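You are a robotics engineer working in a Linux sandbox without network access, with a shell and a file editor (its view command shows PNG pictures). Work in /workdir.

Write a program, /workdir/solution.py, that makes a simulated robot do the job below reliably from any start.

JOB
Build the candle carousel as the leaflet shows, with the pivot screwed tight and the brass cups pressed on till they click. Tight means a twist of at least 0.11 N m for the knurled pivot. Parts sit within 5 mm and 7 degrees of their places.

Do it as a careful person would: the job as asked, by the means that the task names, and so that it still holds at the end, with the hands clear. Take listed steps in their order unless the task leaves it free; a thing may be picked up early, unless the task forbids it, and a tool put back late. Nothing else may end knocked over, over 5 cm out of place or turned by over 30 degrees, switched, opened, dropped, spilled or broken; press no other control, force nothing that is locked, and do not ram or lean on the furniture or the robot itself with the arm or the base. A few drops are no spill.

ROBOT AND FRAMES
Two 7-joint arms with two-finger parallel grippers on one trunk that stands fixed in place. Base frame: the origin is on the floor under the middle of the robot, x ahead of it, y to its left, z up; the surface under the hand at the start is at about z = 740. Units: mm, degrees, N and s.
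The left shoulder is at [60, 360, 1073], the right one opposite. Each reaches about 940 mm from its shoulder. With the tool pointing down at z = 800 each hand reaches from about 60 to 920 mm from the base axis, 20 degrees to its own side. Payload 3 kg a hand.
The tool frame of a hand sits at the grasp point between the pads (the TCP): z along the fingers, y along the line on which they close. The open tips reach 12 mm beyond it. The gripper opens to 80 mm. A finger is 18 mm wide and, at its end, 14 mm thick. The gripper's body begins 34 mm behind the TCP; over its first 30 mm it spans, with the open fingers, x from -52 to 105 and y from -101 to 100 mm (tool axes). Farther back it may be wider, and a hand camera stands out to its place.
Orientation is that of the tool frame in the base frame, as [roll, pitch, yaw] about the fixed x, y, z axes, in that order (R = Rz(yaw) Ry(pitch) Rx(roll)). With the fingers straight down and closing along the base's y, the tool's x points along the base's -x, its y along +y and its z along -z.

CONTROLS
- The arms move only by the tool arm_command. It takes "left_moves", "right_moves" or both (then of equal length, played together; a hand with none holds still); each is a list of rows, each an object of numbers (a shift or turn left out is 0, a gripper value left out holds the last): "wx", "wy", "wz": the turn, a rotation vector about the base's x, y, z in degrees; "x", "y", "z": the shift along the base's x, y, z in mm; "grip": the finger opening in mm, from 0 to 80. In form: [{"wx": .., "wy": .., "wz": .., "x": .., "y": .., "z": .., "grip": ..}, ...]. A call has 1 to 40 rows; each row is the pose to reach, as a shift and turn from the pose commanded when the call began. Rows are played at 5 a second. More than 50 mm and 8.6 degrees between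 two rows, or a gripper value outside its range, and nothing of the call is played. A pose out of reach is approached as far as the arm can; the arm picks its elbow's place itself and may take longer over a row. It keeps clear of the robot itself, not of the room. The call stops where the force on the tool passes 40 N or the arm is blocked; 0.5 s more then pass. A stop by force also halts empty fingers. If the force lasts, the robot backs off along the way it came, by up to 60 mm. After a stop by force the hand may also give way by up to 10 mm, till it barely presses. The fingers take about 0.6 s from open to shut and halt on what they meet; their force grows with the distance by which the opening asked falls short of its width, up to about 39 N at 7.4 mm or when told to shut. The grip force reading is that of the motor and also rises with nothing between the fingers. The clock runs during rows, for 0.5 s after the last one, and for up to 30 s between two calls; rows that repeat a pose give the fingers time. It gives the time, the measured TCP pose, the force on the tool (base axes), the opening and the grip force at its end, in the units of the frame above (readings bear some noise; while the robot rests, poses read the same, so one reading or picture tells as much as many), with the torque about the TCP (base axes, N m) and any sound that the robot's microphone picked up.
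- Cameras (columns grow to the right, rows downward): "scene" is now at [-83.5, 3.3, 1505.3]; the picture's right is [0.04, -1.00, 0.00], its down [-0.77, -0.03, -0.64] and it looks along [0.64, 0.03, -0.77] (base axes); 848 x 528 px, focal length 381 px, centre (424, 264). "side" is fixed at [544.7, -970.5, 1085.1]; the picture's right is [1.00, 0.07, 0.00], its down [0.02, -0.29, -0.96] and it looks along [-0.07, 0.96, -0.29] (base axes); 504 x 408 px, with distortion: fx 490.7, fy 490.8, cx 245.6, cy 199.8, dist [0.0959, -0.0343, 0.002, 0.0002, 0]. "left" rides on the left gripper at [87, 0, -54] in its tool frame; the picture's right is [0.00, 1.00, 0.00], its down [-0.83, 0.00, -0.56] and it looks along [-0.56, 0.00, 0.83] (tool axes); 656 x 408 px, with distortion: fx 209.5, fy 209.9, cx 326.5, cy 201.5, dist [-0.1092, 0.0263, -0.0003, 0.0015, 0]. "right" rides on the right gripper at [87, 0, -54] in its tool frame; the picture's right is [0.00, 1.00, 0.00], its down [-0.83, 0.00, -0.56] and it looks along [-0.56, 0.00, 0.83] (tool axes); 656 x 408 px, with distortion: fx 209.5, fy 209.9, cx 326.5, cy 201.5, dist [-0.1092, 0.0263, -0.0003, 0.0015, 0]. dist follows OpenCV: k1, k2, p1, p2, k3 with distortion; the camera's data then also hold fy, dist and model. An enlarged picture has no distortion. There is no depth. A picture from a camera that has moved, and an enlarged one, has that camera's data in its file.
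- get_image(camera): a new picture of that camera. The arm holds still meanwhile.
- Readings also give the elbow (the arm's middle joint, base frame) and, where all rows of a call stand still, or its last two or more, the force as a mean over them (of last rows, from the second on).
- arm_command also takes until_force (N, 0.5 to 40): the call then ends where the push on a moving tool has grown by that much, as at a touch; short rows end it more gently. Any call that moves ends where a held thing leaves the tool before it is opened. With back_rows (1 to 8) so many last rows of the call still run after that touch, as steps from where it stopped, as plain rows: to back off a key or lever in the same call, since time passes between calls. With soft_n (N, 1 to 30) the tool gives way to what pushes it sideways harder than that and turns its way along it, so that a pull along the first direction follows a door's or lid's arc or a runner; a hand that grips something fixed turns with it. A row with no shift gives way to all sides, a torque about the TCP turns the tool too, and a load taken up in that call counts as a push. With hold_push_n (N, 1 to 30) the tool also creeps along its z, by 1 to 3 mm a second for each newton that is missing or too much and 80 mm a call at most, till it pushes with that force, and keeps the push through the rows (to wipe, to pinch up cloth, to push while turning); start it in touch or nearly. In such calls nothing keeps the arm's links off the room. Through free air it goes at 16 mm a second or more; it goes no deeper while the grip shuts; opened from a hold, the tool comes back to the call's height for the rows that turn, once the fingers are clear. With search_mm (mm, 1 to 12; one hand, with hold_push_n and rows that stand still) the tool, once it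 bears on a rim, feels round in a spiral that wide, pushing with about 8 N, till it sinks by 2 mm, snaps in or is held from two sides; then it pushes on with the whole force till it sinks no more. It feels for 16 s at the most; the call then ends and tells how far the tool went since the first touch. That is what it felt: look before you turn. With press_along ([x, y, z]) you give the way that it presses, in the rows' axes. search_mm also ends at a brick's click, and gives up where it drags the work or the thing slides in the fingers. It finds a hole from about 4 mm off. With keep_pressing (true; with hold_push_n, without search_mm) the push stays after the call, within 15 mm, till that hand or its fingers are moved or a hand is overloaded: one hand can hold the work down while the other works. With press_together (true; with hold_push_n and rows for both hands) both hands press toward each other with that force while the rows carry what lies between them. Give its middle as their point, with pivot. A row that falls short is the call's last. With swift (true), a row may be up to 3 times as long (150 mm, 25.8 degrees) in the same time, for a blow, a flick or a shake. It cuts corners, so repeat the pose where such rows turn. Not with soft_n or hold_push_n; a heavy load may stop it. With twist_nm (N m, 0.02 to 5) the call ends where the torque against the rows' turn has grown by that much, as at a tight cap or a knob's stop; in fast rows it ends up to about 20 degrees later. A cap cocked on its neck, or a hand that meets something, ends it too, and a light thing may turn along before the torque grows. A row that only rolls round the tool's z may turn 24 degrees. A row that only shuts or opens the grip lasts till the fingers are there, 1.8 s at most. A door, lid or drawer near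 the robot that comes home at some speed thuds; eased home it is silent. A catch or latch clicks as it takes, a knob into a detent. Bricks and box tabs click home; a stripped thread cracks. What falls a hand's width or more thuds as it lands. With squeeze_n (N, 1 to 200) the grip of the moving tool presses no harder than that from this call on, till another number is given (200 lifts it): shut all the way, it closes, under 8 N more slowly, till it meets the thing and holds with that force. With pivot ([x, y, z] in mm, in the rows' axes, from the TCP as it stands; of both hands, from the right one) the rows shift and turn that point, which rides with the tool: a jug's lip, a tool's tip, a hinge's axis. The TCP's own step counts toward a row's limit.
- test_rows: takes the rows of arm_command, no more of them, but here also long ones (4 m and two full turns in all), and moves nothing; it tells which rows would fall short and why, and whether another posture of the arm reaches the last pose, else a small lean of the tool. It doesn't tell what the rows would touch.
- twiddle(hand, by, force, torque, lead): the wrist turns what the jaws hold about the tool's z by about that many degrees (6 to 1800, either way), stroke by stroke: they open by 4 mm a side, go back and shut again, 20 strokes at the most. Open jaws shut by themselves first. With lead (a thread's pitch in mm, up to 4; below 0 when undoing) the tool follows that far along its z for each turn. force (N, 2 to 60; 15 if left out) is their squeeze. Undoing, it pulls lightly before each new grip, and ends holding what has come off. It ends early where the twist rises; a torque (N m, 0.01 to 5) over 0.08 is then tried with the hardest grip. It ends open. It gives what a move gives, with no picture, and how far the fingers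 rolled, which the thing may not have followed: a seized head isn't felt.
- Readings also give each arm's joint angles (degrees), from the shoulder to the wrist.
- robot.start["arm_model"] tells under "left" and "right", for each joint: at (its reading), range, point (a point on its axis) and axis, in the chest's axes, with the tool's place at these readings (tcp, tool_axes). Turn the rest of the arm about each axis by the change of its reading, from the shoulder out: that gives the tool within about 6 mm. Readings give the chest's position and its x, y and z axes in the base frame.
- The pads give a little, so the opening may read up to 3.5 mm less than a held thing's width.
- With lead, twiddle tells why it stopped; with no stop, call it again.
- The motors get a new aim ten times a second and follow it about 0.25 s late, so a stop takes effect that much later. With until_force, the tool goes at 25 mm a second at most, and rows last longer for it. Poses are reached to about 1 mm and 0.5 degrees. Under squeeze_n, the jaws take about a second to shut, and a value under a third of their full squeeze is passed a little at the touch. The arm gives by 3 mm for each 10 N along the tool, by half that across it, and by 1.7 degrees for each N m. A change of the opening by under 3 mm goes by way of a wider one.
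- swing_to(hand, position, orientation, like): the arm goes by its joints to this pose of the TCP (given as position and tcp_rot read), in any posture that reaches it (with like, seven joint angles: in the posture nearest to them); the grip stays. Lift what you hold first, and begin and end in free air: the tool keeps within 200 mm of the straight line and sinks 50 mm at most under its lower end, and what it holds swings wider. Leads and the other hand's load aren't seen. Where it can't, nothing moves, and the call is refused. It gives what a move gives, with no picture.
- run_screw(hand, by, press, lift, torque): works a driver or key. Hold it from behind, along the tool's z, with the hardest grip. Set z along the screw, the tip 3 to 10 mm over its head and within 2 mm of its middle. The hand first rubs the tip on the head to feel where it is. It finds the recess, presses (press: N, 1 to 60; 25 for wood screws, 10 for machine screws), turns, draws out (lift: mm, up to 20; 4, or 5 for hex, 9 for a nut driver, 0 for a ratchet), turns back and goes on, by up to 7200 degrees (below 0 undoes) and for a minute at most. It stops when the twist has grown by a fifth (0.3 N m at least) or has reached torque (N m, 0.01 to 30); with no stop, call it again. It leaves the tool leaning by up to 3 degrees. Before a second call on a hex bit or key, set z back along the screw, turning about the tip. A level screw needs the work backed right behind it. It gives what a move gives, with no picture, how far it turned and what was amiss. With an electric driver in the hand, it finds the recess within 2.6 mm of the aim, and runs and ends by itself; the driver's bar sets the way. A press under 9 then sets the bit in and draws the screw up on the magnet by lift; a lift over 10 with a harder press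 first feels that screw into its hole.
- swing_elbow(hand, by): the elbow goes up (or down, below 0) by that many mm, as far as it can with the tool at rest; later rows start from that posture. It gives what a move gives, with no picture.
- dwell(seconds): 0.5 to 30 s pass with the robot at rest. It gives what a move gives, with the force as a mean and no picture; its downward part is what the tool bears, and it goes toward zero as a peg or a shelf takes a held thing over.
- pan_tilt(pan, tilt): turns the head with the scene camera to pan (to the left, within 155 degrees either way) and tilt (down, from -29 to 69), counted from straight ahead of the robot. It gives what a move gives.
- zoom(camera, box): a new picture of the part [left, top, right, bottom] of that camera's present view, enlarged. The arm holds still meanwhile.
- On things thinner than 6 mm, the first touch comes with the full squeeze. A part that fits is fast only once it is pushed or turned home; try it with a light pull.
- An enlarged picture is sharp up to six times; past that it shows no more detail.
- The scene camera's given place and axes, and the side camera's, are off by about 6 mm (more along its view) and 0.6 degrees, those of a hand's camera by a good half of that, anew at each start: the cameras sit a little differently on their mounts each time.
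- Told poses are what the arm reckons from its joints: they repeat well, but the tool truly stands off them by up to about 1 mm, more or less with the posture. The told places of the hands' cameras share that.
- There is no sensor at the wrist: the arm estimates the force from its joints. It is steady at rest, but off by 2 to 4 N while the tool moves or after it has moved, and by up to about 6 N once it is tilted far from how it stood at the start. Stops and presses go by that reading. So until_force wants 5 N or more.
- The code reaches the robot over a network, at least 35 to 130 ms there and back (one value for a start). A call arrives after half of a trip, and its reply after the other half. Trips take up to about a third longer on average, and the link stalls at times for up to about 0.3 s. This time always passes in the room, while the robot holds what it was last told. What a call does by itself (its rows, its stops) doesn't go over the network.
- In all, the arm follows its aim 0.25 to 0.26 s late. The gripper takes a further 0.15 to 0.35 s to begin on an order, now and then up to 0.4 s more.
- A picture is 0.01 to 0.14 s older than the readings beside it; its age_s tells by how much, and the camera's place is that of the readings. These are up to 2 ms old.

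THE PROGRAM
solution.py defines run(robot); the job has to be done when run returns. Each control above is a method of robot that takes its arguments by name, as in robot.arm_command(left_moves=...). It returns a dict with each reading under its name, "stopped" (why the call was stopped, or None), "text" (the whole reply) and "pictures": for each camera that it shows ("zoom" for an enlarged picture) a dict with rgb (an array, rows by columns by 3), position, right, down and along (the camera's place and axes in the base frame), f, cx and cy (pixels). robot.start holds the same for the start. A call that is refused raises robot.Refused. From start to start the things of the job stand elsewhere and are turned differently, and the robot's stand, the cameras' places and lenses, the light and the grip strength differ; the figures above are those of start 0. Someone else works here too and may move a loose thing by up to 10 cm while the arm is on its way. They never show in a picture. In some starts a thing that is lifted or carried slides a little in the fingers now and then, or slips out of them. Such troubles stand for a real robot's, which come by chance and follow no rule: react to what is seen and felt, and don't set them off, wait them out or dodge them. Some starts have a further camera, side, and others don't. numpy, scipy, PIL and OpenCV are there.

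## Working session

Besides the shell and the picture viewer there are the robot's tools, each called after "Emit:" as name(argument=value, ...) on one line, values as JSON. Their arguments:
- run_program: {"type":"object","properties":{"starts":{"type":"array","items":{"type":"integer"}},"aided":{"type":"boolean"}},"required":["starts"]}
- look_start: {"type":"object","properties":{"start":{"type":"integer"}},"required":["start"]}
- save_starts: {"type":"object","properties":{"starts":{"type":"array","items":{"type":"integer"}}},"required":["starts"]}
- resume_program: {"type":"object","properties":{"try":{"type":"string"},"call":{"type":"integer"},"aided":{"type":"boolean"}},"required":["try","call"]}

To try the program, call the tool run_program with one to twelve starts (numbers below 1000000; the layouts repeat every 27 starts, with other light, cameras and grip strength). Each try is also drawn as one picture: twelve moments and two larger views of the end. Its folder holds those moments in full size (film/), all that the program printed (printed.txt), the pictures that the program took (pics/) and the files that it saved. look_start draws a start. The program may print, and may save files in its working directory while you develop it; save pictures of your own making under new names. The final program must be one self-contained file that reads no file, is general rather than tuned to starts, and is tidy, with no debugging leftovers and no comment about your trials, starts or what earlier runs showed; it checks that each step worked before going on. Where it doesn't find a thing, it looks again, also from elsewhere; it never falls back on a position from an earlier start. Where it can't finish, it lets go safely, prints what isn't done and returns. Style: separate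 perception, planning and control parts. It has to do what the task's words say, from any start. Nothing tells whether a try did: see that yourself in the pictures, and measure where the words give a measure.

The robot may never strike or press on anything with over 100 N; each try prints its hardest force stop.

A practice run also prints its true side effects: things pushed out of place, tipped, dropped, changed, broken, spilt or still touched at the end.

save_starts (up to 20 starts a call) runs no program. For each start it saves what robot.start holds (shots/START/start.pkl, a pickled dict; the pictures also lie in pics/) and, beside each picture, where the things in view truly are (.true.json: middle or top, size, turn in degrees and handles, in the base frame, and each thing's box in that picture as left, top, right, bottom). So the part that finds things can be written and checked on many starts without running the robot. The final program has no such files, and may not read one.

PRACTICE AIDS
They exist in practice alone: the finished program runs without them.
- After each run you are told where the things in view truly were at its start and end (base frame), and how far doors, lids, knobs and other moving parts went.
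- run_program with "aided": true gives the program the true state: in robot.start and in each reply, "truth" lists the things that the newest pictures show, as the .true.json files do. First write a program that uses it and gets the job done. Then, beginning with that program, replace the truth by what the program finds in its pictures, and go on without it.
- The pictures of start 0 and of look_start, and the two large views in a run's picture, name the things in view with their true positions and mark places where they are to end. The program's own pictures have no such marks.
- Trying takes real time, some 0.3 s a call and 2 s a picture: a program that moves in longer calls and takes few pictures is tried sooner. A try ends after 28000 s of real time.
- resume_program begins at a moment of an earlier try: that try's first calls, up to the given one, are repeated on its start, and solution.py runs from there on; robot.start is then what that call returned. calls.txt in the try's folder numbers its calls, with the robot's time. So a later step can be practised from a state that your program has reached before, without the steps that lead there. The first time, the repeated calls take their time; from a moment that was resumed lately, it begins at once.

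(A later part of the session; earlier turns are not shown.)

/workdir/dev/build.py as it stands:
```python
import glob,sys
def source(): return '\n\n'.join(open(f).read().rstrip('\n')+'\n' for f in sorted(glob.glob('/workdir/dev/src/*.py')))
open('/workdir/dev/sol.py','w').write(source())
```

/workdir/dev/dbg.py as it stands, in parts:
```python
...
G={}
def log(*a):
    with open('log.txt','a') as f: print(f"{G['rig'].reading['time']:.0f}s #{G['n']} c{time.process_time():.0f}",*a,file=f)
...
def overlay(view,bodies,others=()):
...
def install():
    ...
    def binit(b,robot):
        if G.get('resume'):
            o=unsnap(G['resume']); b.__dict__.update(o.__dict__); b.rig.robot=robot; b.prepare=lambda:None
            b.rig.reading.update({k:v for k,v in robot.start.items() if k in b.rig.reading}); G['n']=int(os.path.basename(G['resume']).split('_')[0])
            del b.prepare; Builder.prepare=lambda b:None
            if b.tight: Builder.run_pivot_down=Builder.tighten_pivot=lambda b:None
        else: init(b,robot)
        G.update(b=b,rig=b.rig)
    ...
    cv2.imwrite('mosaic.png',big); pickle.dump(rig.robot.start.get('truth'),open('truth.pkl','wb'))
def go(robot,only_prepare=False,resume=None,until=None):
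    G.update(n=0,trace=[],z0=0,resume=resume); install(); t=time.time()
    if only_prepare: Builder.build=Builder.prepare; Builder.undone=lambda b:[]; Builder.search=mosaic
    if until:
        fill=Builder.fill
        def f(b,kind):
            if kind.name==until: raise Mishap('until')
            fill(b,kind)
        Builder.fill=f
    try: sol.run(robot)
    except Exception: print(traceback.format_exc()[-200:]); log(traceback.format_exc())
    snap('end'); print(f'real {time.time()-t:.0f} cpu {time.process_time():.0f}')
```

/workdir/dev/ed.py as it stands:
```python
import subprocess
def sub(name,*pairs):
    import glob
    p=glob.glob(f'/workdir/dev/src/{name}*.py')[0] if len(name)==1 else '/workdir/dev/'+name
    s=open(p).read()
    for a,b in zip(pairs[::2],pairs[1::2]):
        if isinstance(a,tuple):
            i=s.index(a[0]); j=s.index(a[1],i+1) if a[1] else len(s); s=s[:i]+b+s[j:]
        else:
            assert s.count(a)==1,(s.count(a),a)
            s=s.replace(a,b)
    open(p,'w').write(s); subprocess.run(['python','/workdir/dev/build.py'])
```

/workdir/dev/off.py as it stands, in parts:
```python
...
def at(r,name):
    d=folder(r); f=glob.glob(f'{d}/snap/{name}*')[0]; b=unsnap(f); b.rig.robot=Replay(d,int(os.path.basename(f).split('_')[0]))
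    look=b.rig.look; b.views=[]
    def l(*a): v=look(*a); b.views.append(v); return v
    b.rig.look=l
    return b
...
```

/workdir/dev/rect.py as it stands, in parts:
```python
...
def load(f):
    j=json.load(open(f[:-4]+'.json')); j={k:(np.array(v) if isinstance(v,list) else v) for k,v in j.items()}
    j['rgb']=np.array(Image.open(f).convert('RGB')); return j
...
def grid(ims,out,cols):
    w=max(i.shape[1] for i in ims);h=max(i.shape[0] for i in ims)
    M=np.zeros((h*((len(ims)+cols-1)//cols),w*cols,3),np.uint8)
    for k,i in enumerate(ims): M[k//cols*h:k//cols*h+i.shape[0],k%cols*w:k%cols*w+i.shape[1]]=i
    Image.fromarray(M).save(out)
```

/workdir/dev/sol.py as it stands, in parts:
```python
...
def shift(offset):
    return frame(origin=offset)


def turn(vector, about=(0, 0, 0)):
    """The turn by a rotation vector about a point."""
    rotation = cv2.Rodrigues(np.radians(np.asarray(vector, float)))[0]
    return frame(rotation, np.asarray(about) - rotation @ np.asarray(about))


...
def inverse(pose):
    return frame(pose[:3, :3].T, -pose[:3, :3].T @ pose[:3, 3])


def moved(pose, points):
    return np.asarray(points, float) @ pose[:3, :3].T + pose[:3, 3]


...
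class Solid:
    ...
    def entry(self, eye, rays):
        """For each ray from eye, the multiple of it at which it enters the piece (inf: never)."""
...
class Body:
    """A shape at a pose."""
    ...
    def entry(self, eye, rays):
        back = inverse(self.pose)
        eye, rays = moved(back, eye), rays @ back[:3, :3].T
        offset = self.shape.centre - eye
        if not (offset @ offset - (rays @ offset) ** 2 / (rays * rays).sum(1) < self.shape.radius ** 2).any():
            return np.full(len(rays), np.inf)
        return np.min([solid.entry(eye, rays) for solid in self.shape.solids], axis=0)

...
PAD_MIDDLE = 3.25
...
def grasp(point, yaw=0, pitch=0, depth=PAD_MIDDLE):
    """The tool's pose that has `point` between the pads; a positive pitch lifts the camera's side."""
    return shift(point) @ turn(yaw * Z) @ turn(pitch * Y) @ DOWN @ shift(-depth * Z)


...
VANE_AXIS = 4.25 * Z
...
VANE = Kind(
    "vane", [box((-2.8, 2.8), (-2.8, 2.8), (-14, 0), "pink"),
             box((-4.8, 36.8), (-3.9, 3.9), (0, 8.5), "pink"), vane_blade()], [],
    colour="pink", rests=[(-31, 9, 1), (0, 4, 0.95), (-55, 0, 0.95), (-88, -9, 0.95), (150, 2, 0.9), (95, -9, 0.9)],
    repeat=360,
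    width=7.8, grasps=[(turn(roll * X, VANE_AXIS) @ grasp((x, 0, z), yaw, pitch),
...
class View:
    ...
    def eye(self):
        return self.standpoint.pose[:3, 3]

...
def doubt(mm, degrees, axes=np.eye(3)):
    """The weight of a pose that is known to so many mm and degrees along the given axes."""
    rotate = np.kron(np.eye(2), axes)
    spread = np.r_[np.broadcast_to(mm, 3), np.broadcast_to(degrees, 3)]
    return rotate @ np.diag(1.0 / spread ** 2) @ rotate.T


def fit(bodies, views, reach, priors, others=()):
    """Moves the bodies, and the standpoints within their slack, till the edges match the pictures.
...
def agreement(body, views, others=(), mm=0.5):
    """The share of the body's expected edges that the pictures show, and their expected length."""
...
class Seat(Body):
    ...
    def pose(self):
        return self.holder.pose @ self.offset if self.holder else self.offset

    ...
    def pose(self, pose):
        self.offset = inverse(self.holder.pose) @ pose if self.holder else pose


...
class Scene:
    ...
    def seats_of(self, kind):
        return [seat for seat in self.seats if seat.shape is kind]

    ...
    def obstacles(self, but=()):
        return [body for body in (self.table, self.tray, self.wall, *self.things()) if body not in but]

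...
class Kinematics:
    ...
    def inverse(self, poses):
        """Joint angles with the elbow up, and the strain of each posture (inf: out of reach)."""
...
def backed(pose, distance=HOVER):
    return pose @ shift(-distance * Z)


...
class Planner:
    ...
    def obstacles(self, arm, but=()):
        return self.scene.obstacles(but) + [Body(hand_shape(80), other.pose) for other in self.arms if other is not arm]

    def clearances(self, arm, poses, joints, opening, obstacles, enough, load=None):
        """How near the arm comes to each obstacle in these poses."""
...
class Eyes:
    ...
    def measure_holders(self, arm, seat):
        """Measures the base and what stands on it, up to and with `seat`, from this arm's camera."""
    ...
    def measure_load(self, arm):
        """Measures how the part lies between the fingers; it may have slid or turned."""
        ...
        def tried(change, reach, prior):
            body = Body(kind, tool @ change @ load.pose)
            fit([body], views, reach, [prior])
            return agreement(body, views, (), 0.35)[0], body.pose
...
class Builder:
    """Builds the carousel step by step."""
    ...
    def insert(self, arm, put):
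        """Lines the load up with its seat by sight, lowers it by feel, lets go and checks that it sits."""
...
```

Emit:
run_program(starts=[0], aided=true)

```text
start 0: the program ran to its end; ended at 341 s after 204 calls; force stops 0; side effects: none; picture: runs/018_start0/film.png
truly, at the start (base frame, mm): carousel turntable middle [629.0, 271.0, 823.0], turned 89.0 degrees; wooden cactus figure middle [718.0, -319.0, 766.0], turned 122.0 degrees; wooden cactus figure middle [537.0, -305.0, 775.0], turned -7.0 degrees; wooden cactus figure middle [658.0, -150.0, 783.0], turned 128.0 degrees; round pink tealight middle [450.0, -197.0, 757.0], turned -55.0 degrees; round pink tealight middle [680.0, -377.0, 757.0], turned 76.0 degrees; round pink tealight middle [568.0, -262.0, 757.0], turned -89.0 degrees; round pink tealight middle [587.0, -354.0, 757.0], turned -26.0 degrees; vane hub middle [518.0, 240.0, 757.0], turned -90.0 degrees; pink vane middle [418.0, 392.0, 771.0], turned 90.0 degrees; pink vane middle [470.0, 392.0, 771.0], turned 90.0 degrees; pink vane middle [522.0, 392.0, 771.0], turned 90.0 degrees; pink vane middle [574.0, 392.0, 771.0], turned 90.0 degrees; pink vane middle [626.0, 392.0, 771.0], turned 90.0 degrees; pink vane middle [739.0, 360.0, 747.0], turned -109.0 degrees; knurled pivot middle [454.0, 291.0, 788.0], turned 131.0 degrees
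truly, at the end (base frame, mm): carousel turntable middle [629.0, 271.0, 823.0], turned 89.0 degrees; wooden cactus figure middle [718.0, -319.0, 766.0], turned 122.0 degrees; wooden cactus figure middle [537.0, -305.0, 775.0], turned -7.0 degrees; wooden cactus figure middle [658.0, -150.0, 783.0], turned 128.0 degrees; round pink tealight middle [450.0, -197.0, 757.0], turned -55.0 degrees; round pink tealight middle [680.0, -377.0, 757.0], turned 76.0 degrees; round pink tealight middle [568.0, -262.0, 757.0], turned -89.0 degrees; round pink tealight middle [587.0, -354.0, 757.0], turned -26.0 degrees; vane hub middle [518.0, 240.0, 757.0], turned -90.0 degrees; pink vane middle [418.0, 392.0, 771.0], turned 90.0 degrees; pink vane middle [470.0, 392.0, 771.0], turned 90.0 degrees; pink vane middle [522.0, 392.0, 771.0], turned 90.0 degrees; pink vane middle [574.0, 392.0, 771.0], turned 90.0 degrees; pink vane middle [626.0, 392.0, 771.0], turned 90.0 degrees; pink vane middle [739.0, 360.0, 746.0], turned -108.0 degrees; knurled pivot middle [584.0, 40.0, 806.0], turned 136.0 degrees
324 trying again: no hand can turn the pivot
324 trying again: no hand can turn the pivot
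324 trying again: no hand can turn the pivot
324 trying again: no hand can turn the pivot
324 giving up: no hand can turn the pivot
341 not done: 1 x turntable, 1 x hub, 3 x cactus, 4 x tealight, 6 x vane, tightening the pivot
real 464 cpu 77
```

```bash
cd /workdir; cut -c1-170 runs/018_start0/log.txt | grep -v "inspect scene" | sed 's/  */ /g'
```

```text
12s #11 c2 cal left [-0.3 -1.1 3.8] [0.1 0.2 0. ] [583.4 40. 767.4] t0.0 y0.1 [ 99.4 100. 103.3]
22s #17 c3 cal right [-2.2 5.4 2.1] [ 0. -0.5 0.2] [582.3 41.5 767.7] t0.0 y0.0 [ 99.2 100. 102.5]
27s #21 c5 leaflet [216.7 15.3 -27. ] t0.0 y-12.0 0.57 head [-3.2 -1.3 6.3] [ 0.9 -0.1 0.1]
27s #45 c45 survey missing {}
27s #45 c45 plan cup 4 right cost 1.6 pick [ 579. -193. 768.] lean0 yaw15 0.8 put [641. -17. 787.] lean0 yaw30 0.8 
77s #47 c47 inspect right +cup[ 579. -193. 758.]t0 -cup[ 579. -193. 758.]
77s #48 c47 study cup [ 579. -193.3 758.6] [-0. 0. -1.7] 0.89 moved [0.5 1.4] 
77s #48 c48 plan cup 1 right cost 0.9 pick [ 579. -193. 769.] lean0 yaw15 0.1 put [641. -17. 787.] lean0 yaw30 0.8 
86s #53 c48 load cup w43.9 0.84 d [-0.3 0.4 0. ] [-0. 0.4 0. ]
89s #55 c48 load cup w43.9 0.81 d [-0.6 1.6 -0.3] [-3.2 0.3 0.1]
89s #56 c48 holder base [582.8 41.3 767.8] t0.0 y0.0 0.93/420 Tz 0.07
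91s #58 c49 load cup w43.9 0.74 d [-0.3 -0. -0.2] [-0.1 0.1 0. ]
91s #59 c49 holder base [582.9 41.3 767.8] t0.0 y-0.1 0.98/318 Tz 0.03
98s #64 c49 !! right ['heard: snap'] [640.8 -19.1 786.8] [31.2 44.3 -0.4 97.1 -4.7 38.3 4.8] 43.9
98s #65 c49 lower 6.7/0 2.9/0 1.4/0 0.1/4* 0.1/1 True
102s #68 c49 holder base [582.8 41.1 767.7] t0.0 y-0.2 0.97/517 Tz -0.05
102s #68 c49 >> a cup is in place
102s #68 c50 plan cup 3 right cost 1.7 pick [ 447. -472. 759.] lean0 yaw-30 0.9 put [524. -17. 787.] lean0 yaw30 0.8 
107s #71 c50 study cup [ 446.9 -473.8 749.6] [ 0. -0. -88.3] 0.88 moved [1.2 2.9] 
107s #71 c50 plan cup 1 right cost 1.0 pick [ 447. -474. 760.] lean0 yaw-30 0.2 put [524. -17. 787.] lean0 yaw30 0.8 
115s #76 c51 load cup w44.6 0.81 d [ 0.5 -1.6 -0.1] [2.1 0.4 1.4]
121s #78 c51 load cup w44.6 0.65 d [-0.2 1.4 0.5] [0.7 0.6 0. ]
121s #79 c51 holder base [582.8 41. 767.3] t0.0 y-0.1 0.98/560 Tz 0.06
123s #81 c52 load cup w44.6 0.67 d [ 0.5 0.5 -0.3] [-1. 0.7 2. ]
123s #82 c52 holder base [583.2 40.9 767.7] t0.0 y-0.1 0.98/568 Tz 0.01
130s #87 c52 !! right ['heard: snap'] [524.7 -18.4 786.7] [ 34.6 31.9 1.5 121.5 2.7 24.8 2.1] 44.6
130s #87 c52 lower 6.3/2 3.6/4 1.5/2 -0.4/3* True
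133s #90 c52 holder base [583. 41.2 767.5] t0.0 y-0.1 0.97/560 Tz -0.09
133s #90 c52 >> a cup is in place
133s #90 c52 plan cup 2 left cost 1.8 pick [374. 21. 760.] lean3 yaw-0 1.1 put [642. 100. 787.] lean0 yaw-15 0.7 
143s #93 c54 inspect left +cup[375. 19. 751.]t2 -cup[374. 21. 750.]
143s #94 c54 study cup [375.6 19.5 750.2] [ 0.1 -4.5 -1.6] 0.95 moved [0.9 2.5] 
143s #94 c54 plan cup 1 left cost 1.2 pick [375. 19. 760.] lean4 yaw0 0.5 put [642. 100. 787.] lean0 yaw45 0.7 
152s #99 c55 load cup w43.9 0.72 d [-0.5 -0.1 0.5] [0.2 1.6 0. ]
156s #101 c55 load cup w43.9 0.67 d [ 1.2 -1.2 -0.9] [ 0.9 0. -0.2]
156s #102 c55 holder base [584.2 39.5 766.8] t0.0 y0.1 0.92/298 Tz 0.08
158s #104 c56 load cup w43.9 0.68 d [0.1 0.1 0. ] [ 0. -0.1 -0. ]
158s #105 c56 holder base [584.1 39.9 767. ] t0.0 y0.3 0.90/248 Tz 0.07
165s #110 c56 !! left ['heard: snap'] [641.6 99. 786.4] [ 10.6 41. 14.3 105.1 -18.6 36.7 81.8] 43.9
165s #111 c56 lower 6.9/-2 3.2/-3 1.7/-2 0.4/2* 0.4/-2 True
169s #114 c56 holder base [584.2 40.1 766.7] t0.0 y0.3 0.94/298 Tz 0.06
169s #114 c56 >> a cup is in place
169s #114 c56 plan cup 1 left cost 3.6 pick [ 374. -297. 763.] lean36 yaw-165 2.8 put [525. 98. 786.] lean0 yaw45 0.7 
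177s #116 c58 inspect left +cup[ 382. -298. 754.]t38 -cup[ 380. -296. 755.]
177s #117 c58 study cup [ 381.9 -297.4 755.4] [ 38.8 -2.2 -87.3] 0.93 moved [1.8 1.1] 
177s #117 c58 plan cup 1 left cost 2.4 pick [ 376. -297. 763.] lean39 yaw180 1.7 put [525. 98. 786.] lean0 yaw-75 0.7 
186s #122 c59 load cup w45.1 0.60 d [-0.3 -0.4 0.4] [-0. 1.2 0. ]
192s #124 c60 load cup w45.1 0.69 d [-0.2 0.6 -0.6] [0.4 0.1 0. ]
192s #125 c60 holder base [583.8 40.9 767.4] t0.2 y0.5 0.93/453 Tz 0.01
194s #127 c61 load cup w45.1 0.73 d [-0. 0.2 0. ] [0.1 0.1 0. ]
194s #128 c61 holder base [583.7 40.6 767.1] t0.2 y0.8 0.90/445 Tz 0.01
200s #133 c61 !! left ['heard: snap'] [524.1 100.1 786.3] [ -6.6 33.1 31.9 128.1 -37. 26.9 -35.4] 45.1
201s #134 c61 lower 6.7/-0 4.2/2 2.2/-1 0.2/3* 0.2/1 True
204s #137 c61 holder base [583.8 40.4 767.3] t0.1 y0.6 0.94/514 Tz 0.04
204s #137 c61 >> a cup is in place
204s #137 c61 plan pivot 1 left cost 1.8 pick [453. 292. 801.] lean1 yaw-45 1.0 put [584. 40. 819.] lean0 yaw-75 0.8 
209s #140 c62 study pivot [454.2 291.3 788.4] [ 0. 0. -3.3] 0.89 moved [4.4 6.3] ([454.0, 291.0, 788.0], 131.0, 0)
209s #140 c62 plan pivot 1 left cost 1.1 pick [454. 291. 801.] lean0 yaw-45 0.3 put [584. 40. 819.] lean0 yaw-60 0.8 
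217s #145 c62 load pivot w5.5 0.96 d [0.7 0.2 0. ] [0.1 0.3 0. ]
221s #147 c63 load pivot w5.5 0.82 d [-0.1 0.4 0.1] [-0. 0.1 -0. ]
221s #148 c63 holder base [583.5 40.2 766.8] t0.1 y0.3 1.00/546 Tz 0.09
222s #150 c63 load pivot w5.5 0.78 d [0. 0.1 0.1] [-0. 0.1 -0. ]
222s #151 c63 holder base [583.4 40.4 767.1] t0.2 y-0.0 1.00/528 Tz 0.04
232s #159 c63 lower 12.9/-3 10.3/-1 8.1/-2 5.6/-3 4.2/2 4.2/3 4.2/-2 False
235s #162 c63 holder base [583.5 40.2 767.1] t0.1 y-0.4 1.00/562 Tz 0.02
235s #163 c63 confirm pivot True [583.5 40.3 806.1] ([583.0, 40.0, 810.0], 116.0, 0)
235s #163 c63 >> a pivot is in place
240s #165 c64 holder base [584. 39.7 767.2] t0.1 y-0.5 0.99/564 Tz 0.04
324s #202 c64 holder base [585.2 39.8 767.3] t0.1 y-0.7 1.00/560 Tz 0.04
324s #203 c64 confirm pivot True [585.1 39.7 806.3] ([584.0, 40.0, 806.0], 136.0, 0)
324s #203 c67 >> trying again: no hand can turn the pivot
324s #203 c69 >> trying again: no hand can turn the pivot
324s #203 c72 >> trying again: no hand can turn the pivot
324s #203 c74 >> trying again: no hand can turn the pivot
324s #203 c77 >> giving up: no hand can turn the pivot
341s #204 c77 >> not done: 1 x turntable, 1 x hub, 3 x cactus, 4 x tealight, 6 x vane, tightening the pivot
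```

```bash
cd /workdir/dev; awk 'NR>68&&NR<91||NR>165&&NR<176{printf "%s:%.1f%s ",$1,$2-p,substr($4,1,1)}{p=$2}' ../runs/018_start0/calls.txt; echo; python - <<'E'
from off import *
b=at(18,'203_step'); pl=b.planner; pv=b.scene.seats_of(PIVOT)[0]; arm=b.arms[0]
for pitch in (32,36,40):
  for yaw in (0,-45):
    p=pv.pose@grasp(14*Z,yaw,pitch); j,s=arm.kinematics.inverse([p])
    print(pitch,yaw,s,j,[(o.shape.name,round(c,1)) for o in b.scene.obstacles() for c in pl.clearances(arm,[p,backed(p)],j,33,[o],6.0) if c<6])
ims=[]
for n in (52,57,80,123):
    b=at(18,f'{n}_load'); arm=[a for a in b.arms if a.load][0]; b.eyes.measure_load(arm); print(arm.load.pose[:3,3])
    ims.append(cv2.resize(overlay(b.views[0],[Body(CUP,arm.pose@arm.load.pose)]),None,fx=.8,fy=.8,interpolation=cv2.INTER_AREA))
grid(ims,'/workdir/v/a.png',2)
E
```

```text
69:5.6a 70:0.1z 71:0.3z 72:1.6a 73:1.8a 74:1.7a 75:2.2a 76:0.1z 77:5.7a 78:0.1z 79:0.7z 80:1.4a 81:0.1z 82:0.6z 83:1.3a 84:1.2a 85:1.3a 86:1.0a 87:1.0a 88:1.4a 89:2.0a 90:0.1z 166:0.8a 167:2.9a 168:2.1a 169:3.0a 170:1.6a 171:3.0a 172:2.3a 173:3.1a 174:1.2a 175:3.1a 
32 0 [0.] [[26.9 51.8  0.5 81.1 13.5 76.7 19.9]] [('base', np.float64(3.2)), ('pivot', np.float64(-1.8))]
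32 -45 [0.] [[33.7 53.8 -0.3 76.9 -6.5 80.7 -9.4]] [('base', np.float64(3.2)), ('pivot', np.float64(-1.8))]
36 0 [0.] [[26.2 54.8  0.6 75.9 14.4 82.6 19.8]] [('base', np.float64(3.1)), ('pivot', np.float64(1.0))]
36 -45 [0.] [[34.  57.4 -0.3 70.7 -6.9 87.3 -9.5]] [('base', np.float64(3.1)), ('cup', np.float64(1.1)), ('pivot', np.float64(1.0))]
40 0 [0.] [[25.6 58.3  0.7 70.1 15.3 88.7 20. ]] [('base', np.float64(3.0)), ('pivot', np.float64(3.1))]
40 -45 [0.1] [[34.3 61.5 -0.4 63.6 -7.3 94.2 -9.6]] [('base', np.float64(3.0)), ('cup', np.float64(-3.9)), ('pivot', np.float64(3.1))]
[-0.3  0.4 19.3]
[-1.2  2.  18.8]
[ 0.9  0.3 19.3]
[-0.5  0.2 19.1]
```

View /workdir/v/a.png

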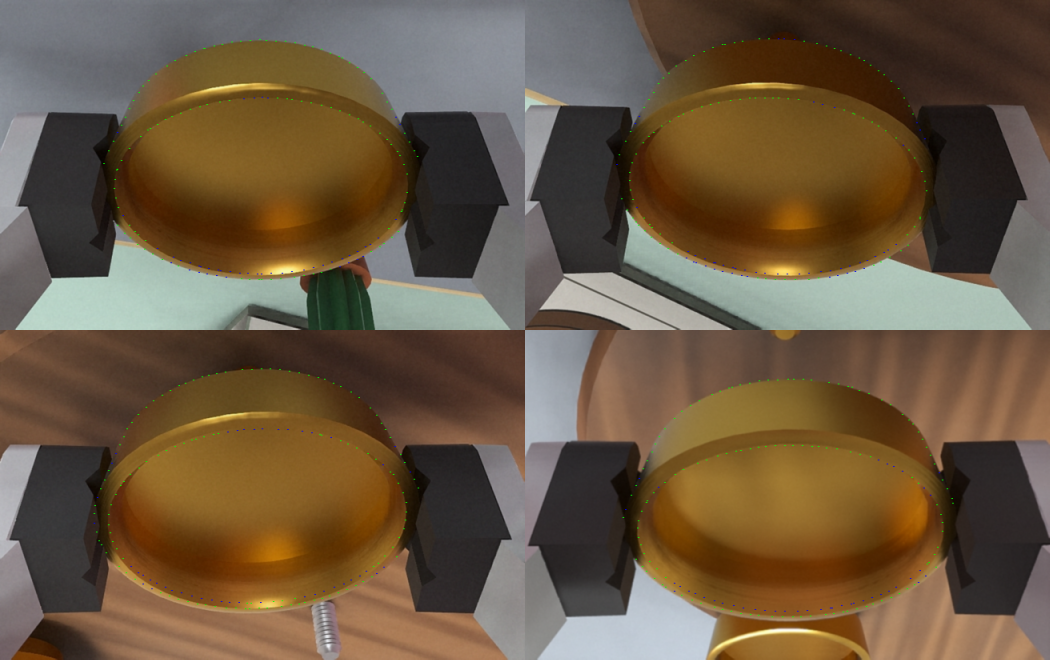

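```bash
cd /workdir/dev; python - <<'E'
from ed import sub
sub('b',"KNOB_GRASPS = [(grasp(14 * Z, 0, pitch), abs(pitch - 32) / 30) for pitch in (32, 40)]","KNOB_GRASPS = [(grasp(14 * Z, 0, pitch), abs(pitch - 36) / 10) for pitch in (36, 35, 38)]")
sub('c',("def doubt(","def fit("),'''def doubt(mm, degrees, axes=np.eye(3), lever=(0, 0, 0)):
    """The weight of a pose that is known to so many mm and degrees along the given axes, at `lever` from its origin."""
    carry = np.kron(np.eye(2), axes.T)
    carry[:3, 3:] = axes.T @ np.radians(np.cross(lever, np.eye(3)))
    spread = np.r_[np.broadcast_to(mm, 3), np.broadcast_to(degrees, 3)]
    return carry.T @ np.diag(1.0 / spread ** 2) @ carry


''')
sub('h',("        def tried(change, reach, prior):","    def confirm"),'''        def tried(change, reach, mm, degrees):
            body = Body(kind, tool @ change @ load.pose)
            fit([body], views, reach, [doubt(mm, degrees, tool[:3, :3], moved(tool, PAD_MIDDLE * Z) - body.pose[:3, 3])])
            return agreement(body, views, (), 0.35)[0], body.pose
        stayed, pose = tried(np.eye(4), 1.5, (0.3, 0.15, 0.3), 0.4)
        best = tried(np.eye(4), 3, (3, 0.2, 3), (1, 6, 1))
        if max(stayed, best[0]) < 0.8:
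            changes = [turn(pitch * Y, PAD_MIDDLE * Z) @ shift(z * Z) for pitch in (-30, -14, 0, 14, 30) for z in (0, 5)]
            changes += [shift(x * X) for x in (-6, 6)]
            changes += [load.pose @ turn(roll * X, VANE_AXIS) @ inverse(load.pose)
                        for roll in (-90, -45, 45, 90) if kind is VANE]
            best = max([best] + [tried(change, 5, (5, 0.3, 5), (2, 12, 2)) for change in changes],
                       key=lambda entry: entry[0])
        if best[0] > stayed + 0.08:
            pose = best[1]
        load.pose = inverse(tool) @ pose

''')
E
python - <<'E'
from sol import *
l=np.array([0,0,100.]); W=doubt(0.1,1000,np.eye(3),l); T=turn(2*Y,l); d=np.r_[T[:3,3],0,2,0]; print(d,d@W@d)
E
cat > go.sh <<'E'
cat > /workdir/solution.py <<F
import sys; sys.path.insert(0,'/workdir/dev')
import dbg
def run(robot): dbg.go(robot,$1)
F
E
cat > lg.sh <<'E'
# lg.sh run [grep -v pattern]
for d in /workdir/runs/$1*; do echo "== $d"; sed -E 's/ c[0-9]+ / /; s/  */ /g; s/\[ /[/g; s/\. / /g; s/ ?\.?\]/]/g' $d/log.txt | grep -vE "${2:-inspect scene}" | cut -c1-190; done
E
bash go.sh "resume='/workdir/runs/018_start0/snap/203_step.pkl'"
python - <<'E'
from ed import sub
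sub('dbg.py',"            if b.tight:","            if G.get('down'): Builder.run_pivot_down=lambda b:None\n            if b.tight:","until=None):\n    G.update(","until=None,down=True):\n    G.update(down=down,")
E
```

```text
[-3.48994967  0.          0.0609173   0.          2.          0.        ] 0.37114596519074894
```

Emit:
resume_program(try="018_start0", call=203, aided=true)

```text
start 0: the program ran to its end; ended at 662 s after 284 calls; force stops 0; side effects: carousel cactus is still touched; carousel table is still touched; picture: runs/019_start0/film.png
truly, at the start (base frame, mm): carousel turntable middle [629.0, 271.0, 823.0], turned 89.0 degrees; wooden cactus figure middle [718.0, -319.0, 766.0], turned 122.0 degrees; wooden cactus figure middle [537.0, -305.0, 775.0], turned -7.0 degrees; wooden cactus figure middle [658.0, -150.0, 783.0], turned 128.0 degrees; round pink tealight middle [450.0, -197.0, 757.0], turned -55.0 degrees; round pink tealight middle [680.0, -377.0, 757.0], turned 76.0 degrees; round pink tealight middle [568.0, -262.0, 757.0], turned -89.0 degrees; round pink tealight middle [587.0, -354.0, 757.0], turned -26.0 degrees; vane hub middle [518.0, 240.0, 757.0], turned -90.0 degrees; pink vane middle [418.0, 392.0, 771.0], turned 90.0 degrees; pink vane middle [470.0, 392.0, 771.0], turned 90.0 degrees; pink vane middle [522.0, 392.0, 771.0], turned 90.0 degrees; pink vane middle [574.0, 392.0, 771.0], turned 90.0 degrees; pink vane middle [626.0, 392.0, 771.0], turned 90.0 degrees; pink vane middle [739.0, 360.0, 747.0], turned -109.0 degrees; knurled pivot middle [454.0, 291.0, 788.0], turned 131.0 degrees
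truly, at the end (base frame, mm): carousel turntable middle [588.0, 73.0, 858.0], turned -43.0 degrees; wooden cactus figure middle [553.0, 79.0, 810.0], turned 148.0 degrees; wooden cactus figure middle [537.0, -305.0, 775.0], turned -7.0 degrees; wooden cactus figure middle [550.0, 58.0, 825.0], turned 110.0 degrees; round pink tealight middle [649.0, 127.0, 786.0], turned -41.0 degrees; round pink tealight middle [644.0, 11.0, 787.0], turned 86.0 degrees; round pink tealight middle [527.0, 16.0, 787.0], turned -61.0 degrees; round pink tealight middle [531.0, 132.0, 786.0], turned -1.0 degrees; vane hub middle [518.0, 240.0, 757.0], turned -90.0 degrees; pink vane middle [418.0, 393.0, 771.0], turned 90.0 degrees; pink vane middle [470.0, 393.0, 771.0], turned 90.0 degrees; pink vane middle [522.0, 393.0, 771.0], turned 90.0 degrees; pink vane middle [574.0, 393.0, 771.0], turned 90.0 degrees; pink vane middle [626.0, 393.0, 771.0], turned 90.0 degrees; pink vane middle [739.0, 360.0, 746.0], turned -108.0 degrees; knurled pivot middle [588.0, 72.0, 807.0], turned 114.0 degrees
347 the pivot is tight
432 trying again: the fingers missed the tealight
618 trying again: the cactus doesn't sit right
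ll
    G['trace'].append(f"{arm.pose[2,3]-G['z0']:.1f}/{r[h+'_ft_force'][2]:.0f}"+('*' if ex else ''))
                                                     ~^^^^^^^^^^^^^^^
KeyError: 'right_ft_force'

real 679 cpu 45
```

```bash
cd /workdir/dev; bash lg.sh 019 | grep -vE "load tealight|plan tealight 1|in place"
```

```text
== /workdir/runs/019_start0
330s #205 holder base [584.8 39.8 767.1] t0.0 y-0.8 0.98/420 Tz 0.04
335s #209 holder base [585 39.8 767.6] t0.0 y-1.0 1.00/304 Tz 0.05
336s #211 holder base [584.8 39.5 767.6] t0.0 y-0.9 1.00/301 Tz 0.14
337s #213 holder base [585 39.8 767.5] t0.0 y-1.0 1.00/301 Tz 0.11
338s #215 holder base [585 39.7 767.2] t0.1 y-1.3 1.00/300 Tz 0.19
340s #217 holder base [585.1 39.7 767.5] t0.1 y-1.1 1.00/299 Tz 0.27
341s #219 holder base [585.1 39.9 767.4] t0.1 y-1.2 1.00/305 Tz 0.22
342s #221 holder base [584.9 39.7 767.5] t0.1 y-1.5 1.00/296 Tz 0.16
343s #223 holder base [585 39.6 767.4] t0.1 y-1.5 1.00/306 Tz 0.23
344s #225 holder base [584.8 39.8 767.5] t0.1 y-1.9 0.99/293 Tz 0.23
346s #227 holder base [584.7 39.9 767.5] t0.1 y-2.2 0.98/291 Tz 0.59
347s #229 holder base [584.6 40.1 767.4] t0.1 y-3.0 0.95/302 Tz 0.41
347s #229 >> the pivot is tight
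350s #231 plan tealight 4 right cost 2.1 pick [568 -261 771] lean3 yaw0 0.7 put [529 102 800] lean0 yaw-15 1.3 
361s #235 study tealight [568.8 -261.8 756.9] [0 -0 108.4] 1.00 moved [1.9 2.8] ([568.0, -262.0, 757.0], -89.0, 0)
372s #243 holder base [583.6 41.8 767.3] t0.0 y-2.3 0.97/459 Tz 0.18
375s #246 holder base [583.7 41.8 767.7] t0.0 y-2.0 0.97/473 Tz 0.16
382s #253 lower 7.7/0 5.9/1 3.2/-0 1.3/1 1.0/5 1.1/2 False
386s #256 holder base [583.6 41.8 767.3] t0.0 y-1.4 0.97/427 Tz 0.14
386s #257 confirm tealight True [523.5 -15.4 786.1] ([524.0, -17.0, 786.0], -61.0, 0)
386s #257 plan tealight 3 right cost 1.8 pick [680 -376 771] lean1 yaw-0 0.7 put [641 -18 799] lean0 yaw15 1.1 
390s #259 inspect right -cactus[720 -318 765]
390s #260 study tealight [680.5 -376.7 757.2] [0 -0 150.7] 0.99 moved [0.2 0.5] ([680.0, -377.0, 757.0], 76.0, 0)
404s #268 holder base [583.9 40.8 767.8] t0.0 y-1.3 0.99/264 Tz 0.01
405s #271 holder base [584.2 40.8 767.7] t0.0 y-1.2 1.00/241 Tz 0.02
414s #279 lower 8.5/3 5.7/3 3.0/2 0.8/2 0.6/5 0.6/7 0.6/2 False
418s #282 holder base [584.1 40.8 767.8] t0.1 y-1.2 1.00/337 Tz 0.06
418s #283 confirm tealight True [641.5 -19.1 786.7] ([641.0, -19.0, 786.0], 87.0, 0)
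418s #283 plan tealight 2 right cost 2.0 pick [586 -353 771] lean2 yaw-15 0.7 put [644 98 800] lean0 yaw30 1.3 
422s #286 study tealight [587.1 -354.2 757.6] [-0 -0 73.5] 0.98 moved [1.3 3.5] ([587.0, -354.0, 757.0], -26.0, 0)
432s #291 >> trying again: the fingers missed the tealight
432s #291 plan tealight 2 right cost 2.0 pick [448 -195 772] lean2 yaw30 0.8 put [644 98 800] lean0 yaw60 1.3 
435s #294 study tealight [450.6 -195.8 756.9] [-0 0 0.1] 0.98 moved [0.8 2.1] ([450.0, -197.0, 757.0], -55.0, 0)
448s #302 holder base [583.2 41.9 767.5] t0.0 y-1.4 1.00/245 Tz 0.18
450s #305 holder base [583.4 42.4 767.4] t0.0 y-0.9 1.00/192 Tz 0.13
458s #312 lower 8.5/0 5.7/1 3.0/0 0.9/-0 0.8/3 0.8/0 False
461s #315 holder base [583.4 42.2 767.5] t0.0 y-1.0 0.95/262 Tz 0.09
461s #316 confirm tealight True [643.1 99.8 786.4] ([644.0, 98.0, 786.0], -40.0, 0)
466s #318 inspect right -tealight[587 -354 758]
466s #319 inspect right +cactus[717 -317 767]t2 +tealight[603 -264 757]t3
473s #322 study tealight [602.7 -263.2 757.1] [0 -0 -119.2] 0.98 moved [0.8 2.6] ([604.0, -265.0, 757.0], -22.0, 0)
486s #330 holder base [581.9 42.3 767.6] t0.0 y-1.8 1.00/266 Tz 0.1
488s #333 holder base [582.3 42.6 767.6] t0.0 y-2.2 0.99/211 Tz 0.13
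494s #338 lower 7.7/-0 5.8/0 5.0/4 4.8/1 False
496s #341 holder base [582.4 42.6 767.5] t0.0 y-2.2 0.99/216 Tz 0.07
501s #346 lower 8.5/1 5.3/1 5.1/4 5.0/2 False
503s #349 holder base [582.4 42.5 767.4] t0.0 y-2.0 1.00/214 Tz 0.07
508s #354 lower 7.9/-1 5.7/-0 5.1/3 5.0/-0 False
510s #357 holder base [582.3 42.4 767.6] t0.0 y-1.8 1.00/216 Tz -0.04
516s #362 lower 8.0/1 5.9/1 5.5/7 5.6/2 False
517s #365 holder base [582.1 42.5 767.4] t0.1 y-1.7 1.00/216 Tz 0.03
526s #373 lower 7.9/2 5.4/1 3.3/2 1.3/1 0.4/5 0.4/8 0.5/2 False
529s #376 holder base [581.9 42.3 767.7] t0.0 y-1.9 1.00/292 Tz 0.06
529s #377 confirm tealight True [525.2 102.9 786.6] ([526.0, 101.0, 786.0], 0.0, 0)
529s #377 plan turntable 1 right cost 3.9 pick [627 271 894] lean24 yaw59 2.4 put [583 41 928] lean24 yaw118 1.0 
535s #380 study turntable [628.2 272.7 824.3] [-0.1 -0 -61] 0.92 moved [0.1 0.2] ([629.0, 271.0, 823.0], 89.0, 0)
535s #380 plan turntable 1 right cost 3.2 pick [628 272 895] lean24 yaw59 1.7 put [581 42 928] lean24 yaw-2 1.0 
544s #385 load turntable w7.2 0.81 d [0.5 1.2 -0.2] [-0.2 -0.2 0]
548s #387 load turntable w7.0 0.83 d [0.9 -2 -0.5] [0.6 0.4 -0.3]
548s #388 holder base [583.3 40.7 768.5] t0.0 y-1.9 1.00/282 Tz 0.17
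550s #390 load turntable w7.0 0.94 d [0 0.4 -0] [-0.2 0 0.1]
550s #391 holder base [583.3 40.7 768.4] t0.0 y-2.0 1.00/286 Tz 0.19
572s #410 lower 62.5/-1 60.2/-1 57.9/-0 52.7/0 48.2/-0 42.9/0 38.1/-1 33.1/-1 28.1/-0 22.6/0 17.9/-0 12.6/0 7.7/-0 2.8/1 0.5/0 0.1/3 0.1/5 0.1/2 False
575s #413 holder base [583.4 40.8 768.2] t0.0 y-2.0 1.00/405 Tz 0.07
575s #414 confirm turntable True [583.3 40.8 858.2] ([584.0, 40.0, 857.0], 28.0, 0)
575s #414 plan cactus 3 right cost 2.0 pick [715 -316 781] lean34 yaw-30 0.8 put [564 10 826] lean33 yaw60 1.0 
584s #417 study cactus [717 -318.8 767.4] [0 0 1] 0.91 moved [0.8 1.2] ([718.0, -319.0, 766.0], 122.0, 0)
584s #417 plan cactus 1 right cost 1.3 pick [716 -318 782] lean33 yaw-30 0.1 put [564 10 826] lean33 yaw60 1.0 
591s #422 load cactus w14.9 0.77 d [-0.8 -0.5 1.2] [0.6 2.5 2.1]
602s #425 load cactus w14.9 0.73 d [-0.9 2.6 0.4] [-5.1 -0.1 -5.4]
602s #427 holder turntable [583.2 41.4 784.5] t0.1 y-1.9 0.96/343 [0.2 0.1 16.1] Tz 0.24
605s #429 load cactus w14.9 0.75 d [-0.3 -0.4 -0.1] [0.3 -0.1 -0.1]
605s #431 holder turntable [583.5 41.4 784.7] t0.0 y-2.1 0.95/264 [0.2 -0.1 16.1] Tz 0.11
615s #439 lower 8.7/-0 6.2/0 3.9/1 1.0/1 -0.5/3 -0.7/6 -0.7/4 False
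618s #443 holder turntable [583.1 41.2 784.6] t0.1 y12.2 0.90/461 [0.1 -0.2 16] Tz 0.17
618s #444 confirm cactus False [572.4 7.9 811.3] ([566.0, 10.0, 809.0], -146.0, 0)
618s #445 inspect right -cactus[565 12 811]
618s #446 >> trying again: the cactus doesn't sit right
618s #446 plan cactus 2 right cost 2.0 pick [661 -150 797] lean38 yaw135 0.8 put [573 6 826] lean39 yaw105 1.0 
628s #449 study cactus [656.3 -149.3 785.4] [0 -0 -6.3] 1.00 moved [0.2 1.1] ([658.0, -150.0, 783.0], 128.0, 0)
628s #449 plan cactus 1 right cost 1.3 pick [658 -151 800] lean39 yaw135 0.1 put [573 6 826] lean39 yaw105 1.1 
636s #454 load cactus w14.6 0.89 d [0.7 0.7 -0] [-0.5 3.4 -0.8]
641s #456 load cactus w14.6 0.79 d [0.3 0.8 -0.2] [-0.3 0.1 0]
641s #458 holder turntable [582.4 41.2 784.6] t0.1 y-1.7 0.91/394 [-0.1 -0.2 16.1] Tz 0.0
644s #460 load cactus w14.6 0.81 d [0 -0.3 0.1] [0.3 -0 -0.3]
644s #462 holder turntable [581.9 41.3 784.6] t0.1 y-18.8 0.92/347 [-0.5 -0.1 16.1] Tz 0.15
646s #464 load cactus w14.6 0.78 d [-0.3 0.1 -0.2] [-0 -0.1 0]
646s #466 holder turntable [581.7 41.4 784.9] t0.1 y-37.7 0.95/350 [-0.8 0.1 16.2] Tz 0.05
649s #468 load cactus w14.6 0.83 d [0 -0.1 -0] [0.2 0 -0.1]
649s #470 holder turntable [582 41.1 785] t1.2 y-61.5 0.95/379 [-0.7 -0.1 16.4] Tz -0.12
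655s #474 lower 9.9/5 8.6/8 8.7/4 False
656s #476 load cactus w14.6 0.84 d [0.3 -0.1 0.3] [0.1 0 -0.1]
656s #480 holder turntable [582 55.4 785.3] t1.3 y-69.1 0.93/381 [-1.1 -0.4 16.8] Tz -0.03
660s #482 load cactus w14.6 0.85 d [0 -0 -0.2] [0 -0 0]
662s #487 Traceback (most recent call last):
 File "/workdir/dev/dbg.py", line 117, in go
 try: sol.run(robot)
 ~~~~~~~^^^^^^^
 File "/workdir/dev/sol.py", line 1962, in run
 builder.build()
 ~~~~~~~~~~~~~^^
 File "/workdir/dev/sol.py", line 1608, in build
 self.fill(kind)
 ~~~~~~~~~^^^^^^
 File "/workdir/dev/sol.py", line 1653, in fill
 self.persist(lambda: self.move_part(kind, free), 8)
 ~~~~~~~~~~~~^^^^^^^^^^^^^^^^^^^^^^^^^^^^^^^^^^^^^^^
 File "/workdir/dev/sol.py", line 1620, in persist
 return step()
 File "/workdir/dev/sol.py", line 1653, in <lambda>
 self.persist(lambda: self.move_part(kind, free), 8)
 ~~~~~~~~~~~~~~^^^^^^^^^^^^
 File "/workdir/dev/dbg.py", line 29, in g
 r=f(*a,**k)
 File "/workdir/dev/sol.py", line 1667, in move_part
 (self.insert if isinstance(put.body, Seat) else self.lay_down)(arm, put)
 ~~~~~~~~~~~~~~~~~~~~~~~~~~~~~~~~~~~~~~~~~~~~~~~~~~~~~~~~~~~~~~^^^^^^^^^^
 File "/workdir/dev/sol.py", line 1814, in insert
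 self.eyes.measure_holders(arm, seat.holder)
 ~~~~~~~~~~~~~~~~~~~~~~~~~^^^^^^^^^^^^^^^^^^
 File "/workdir/dev/dbg.py", line 29, in g
 r=f(*a,**k)
 File "/workdir/dev/sol.py", line 1520, in measure_holders
 pose = before if reach else self.find_base([other for other in others if not isinstance(other, Seat)])
 ~~~~~~~~~~~~~~^^^^^^^^^^^^^^^^^^^^^^^^^^^^^^^^^^^^^^^^^^^^^^^^^^^^^^^^^^^^
 File "/workdir/dev/sol.py", line 1407, in find_base
 rig.turn_head(*direction)
 ~~~~~~~~~~~~~^^^^^^^^^^^^
 File "/workdir/dev/sol.py", line 1364, in turn_head
 self.lenses["scene"] = self.call("get_image", camera="scene")["pictures"]["scene"]
 ~~~~~~~~~^^^^^^^^^^^^^^^^^^^^^^^^^^^^^
 File "/workdir/dev/dbg.py", line 30, in g
 if after: after(r,m,*a,**k)
 ~~~~~^^^^^^^^^^^^
 File "/workdir/dev/dbg.py", line 55, in call
 G['trace'].append(f"{arm.pose[2,3]-G['z0']:.1f}/{r[h+'_ft_force'][2]:.0f}"+('*' if ex else ''))
 ~^^^^^^^^^^^^^^^
KeyError: 'right_ft_force'
```

```bash
cd /workdir/dev; python - <<'E'
from off import *
ims=[]; sm=lambda im:cv2.resize(im,None,fx=.9,fy=.9,interpolation=cv2.INTER_AREA)
for n in (421,424):
    b=at(19,f'{n}_load'); arm=[a for a in b.arms if a.load][0]; b.eyes.measure_load(arm); print(arm.load.pose[:3,3])
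    ims.append(sm(overlay(b.views[0],[Body(CACTUS,arm.pose@arm.load.pose)])))
for n in (429,441):
    b=at(19,f'{n}_holders'); b.eyes.measure_holders(*b.eyes.args)
    ims+=[sm(overlay(v,[b.scene.base]+[s for s in b.scene.seats if s.filled])) for v in b.views]
grid(ims,'/workdir/v/a.png',3)
E
```

```text
[15.5 -0.5 29.4]
[14.6  2.1 29.8]
```

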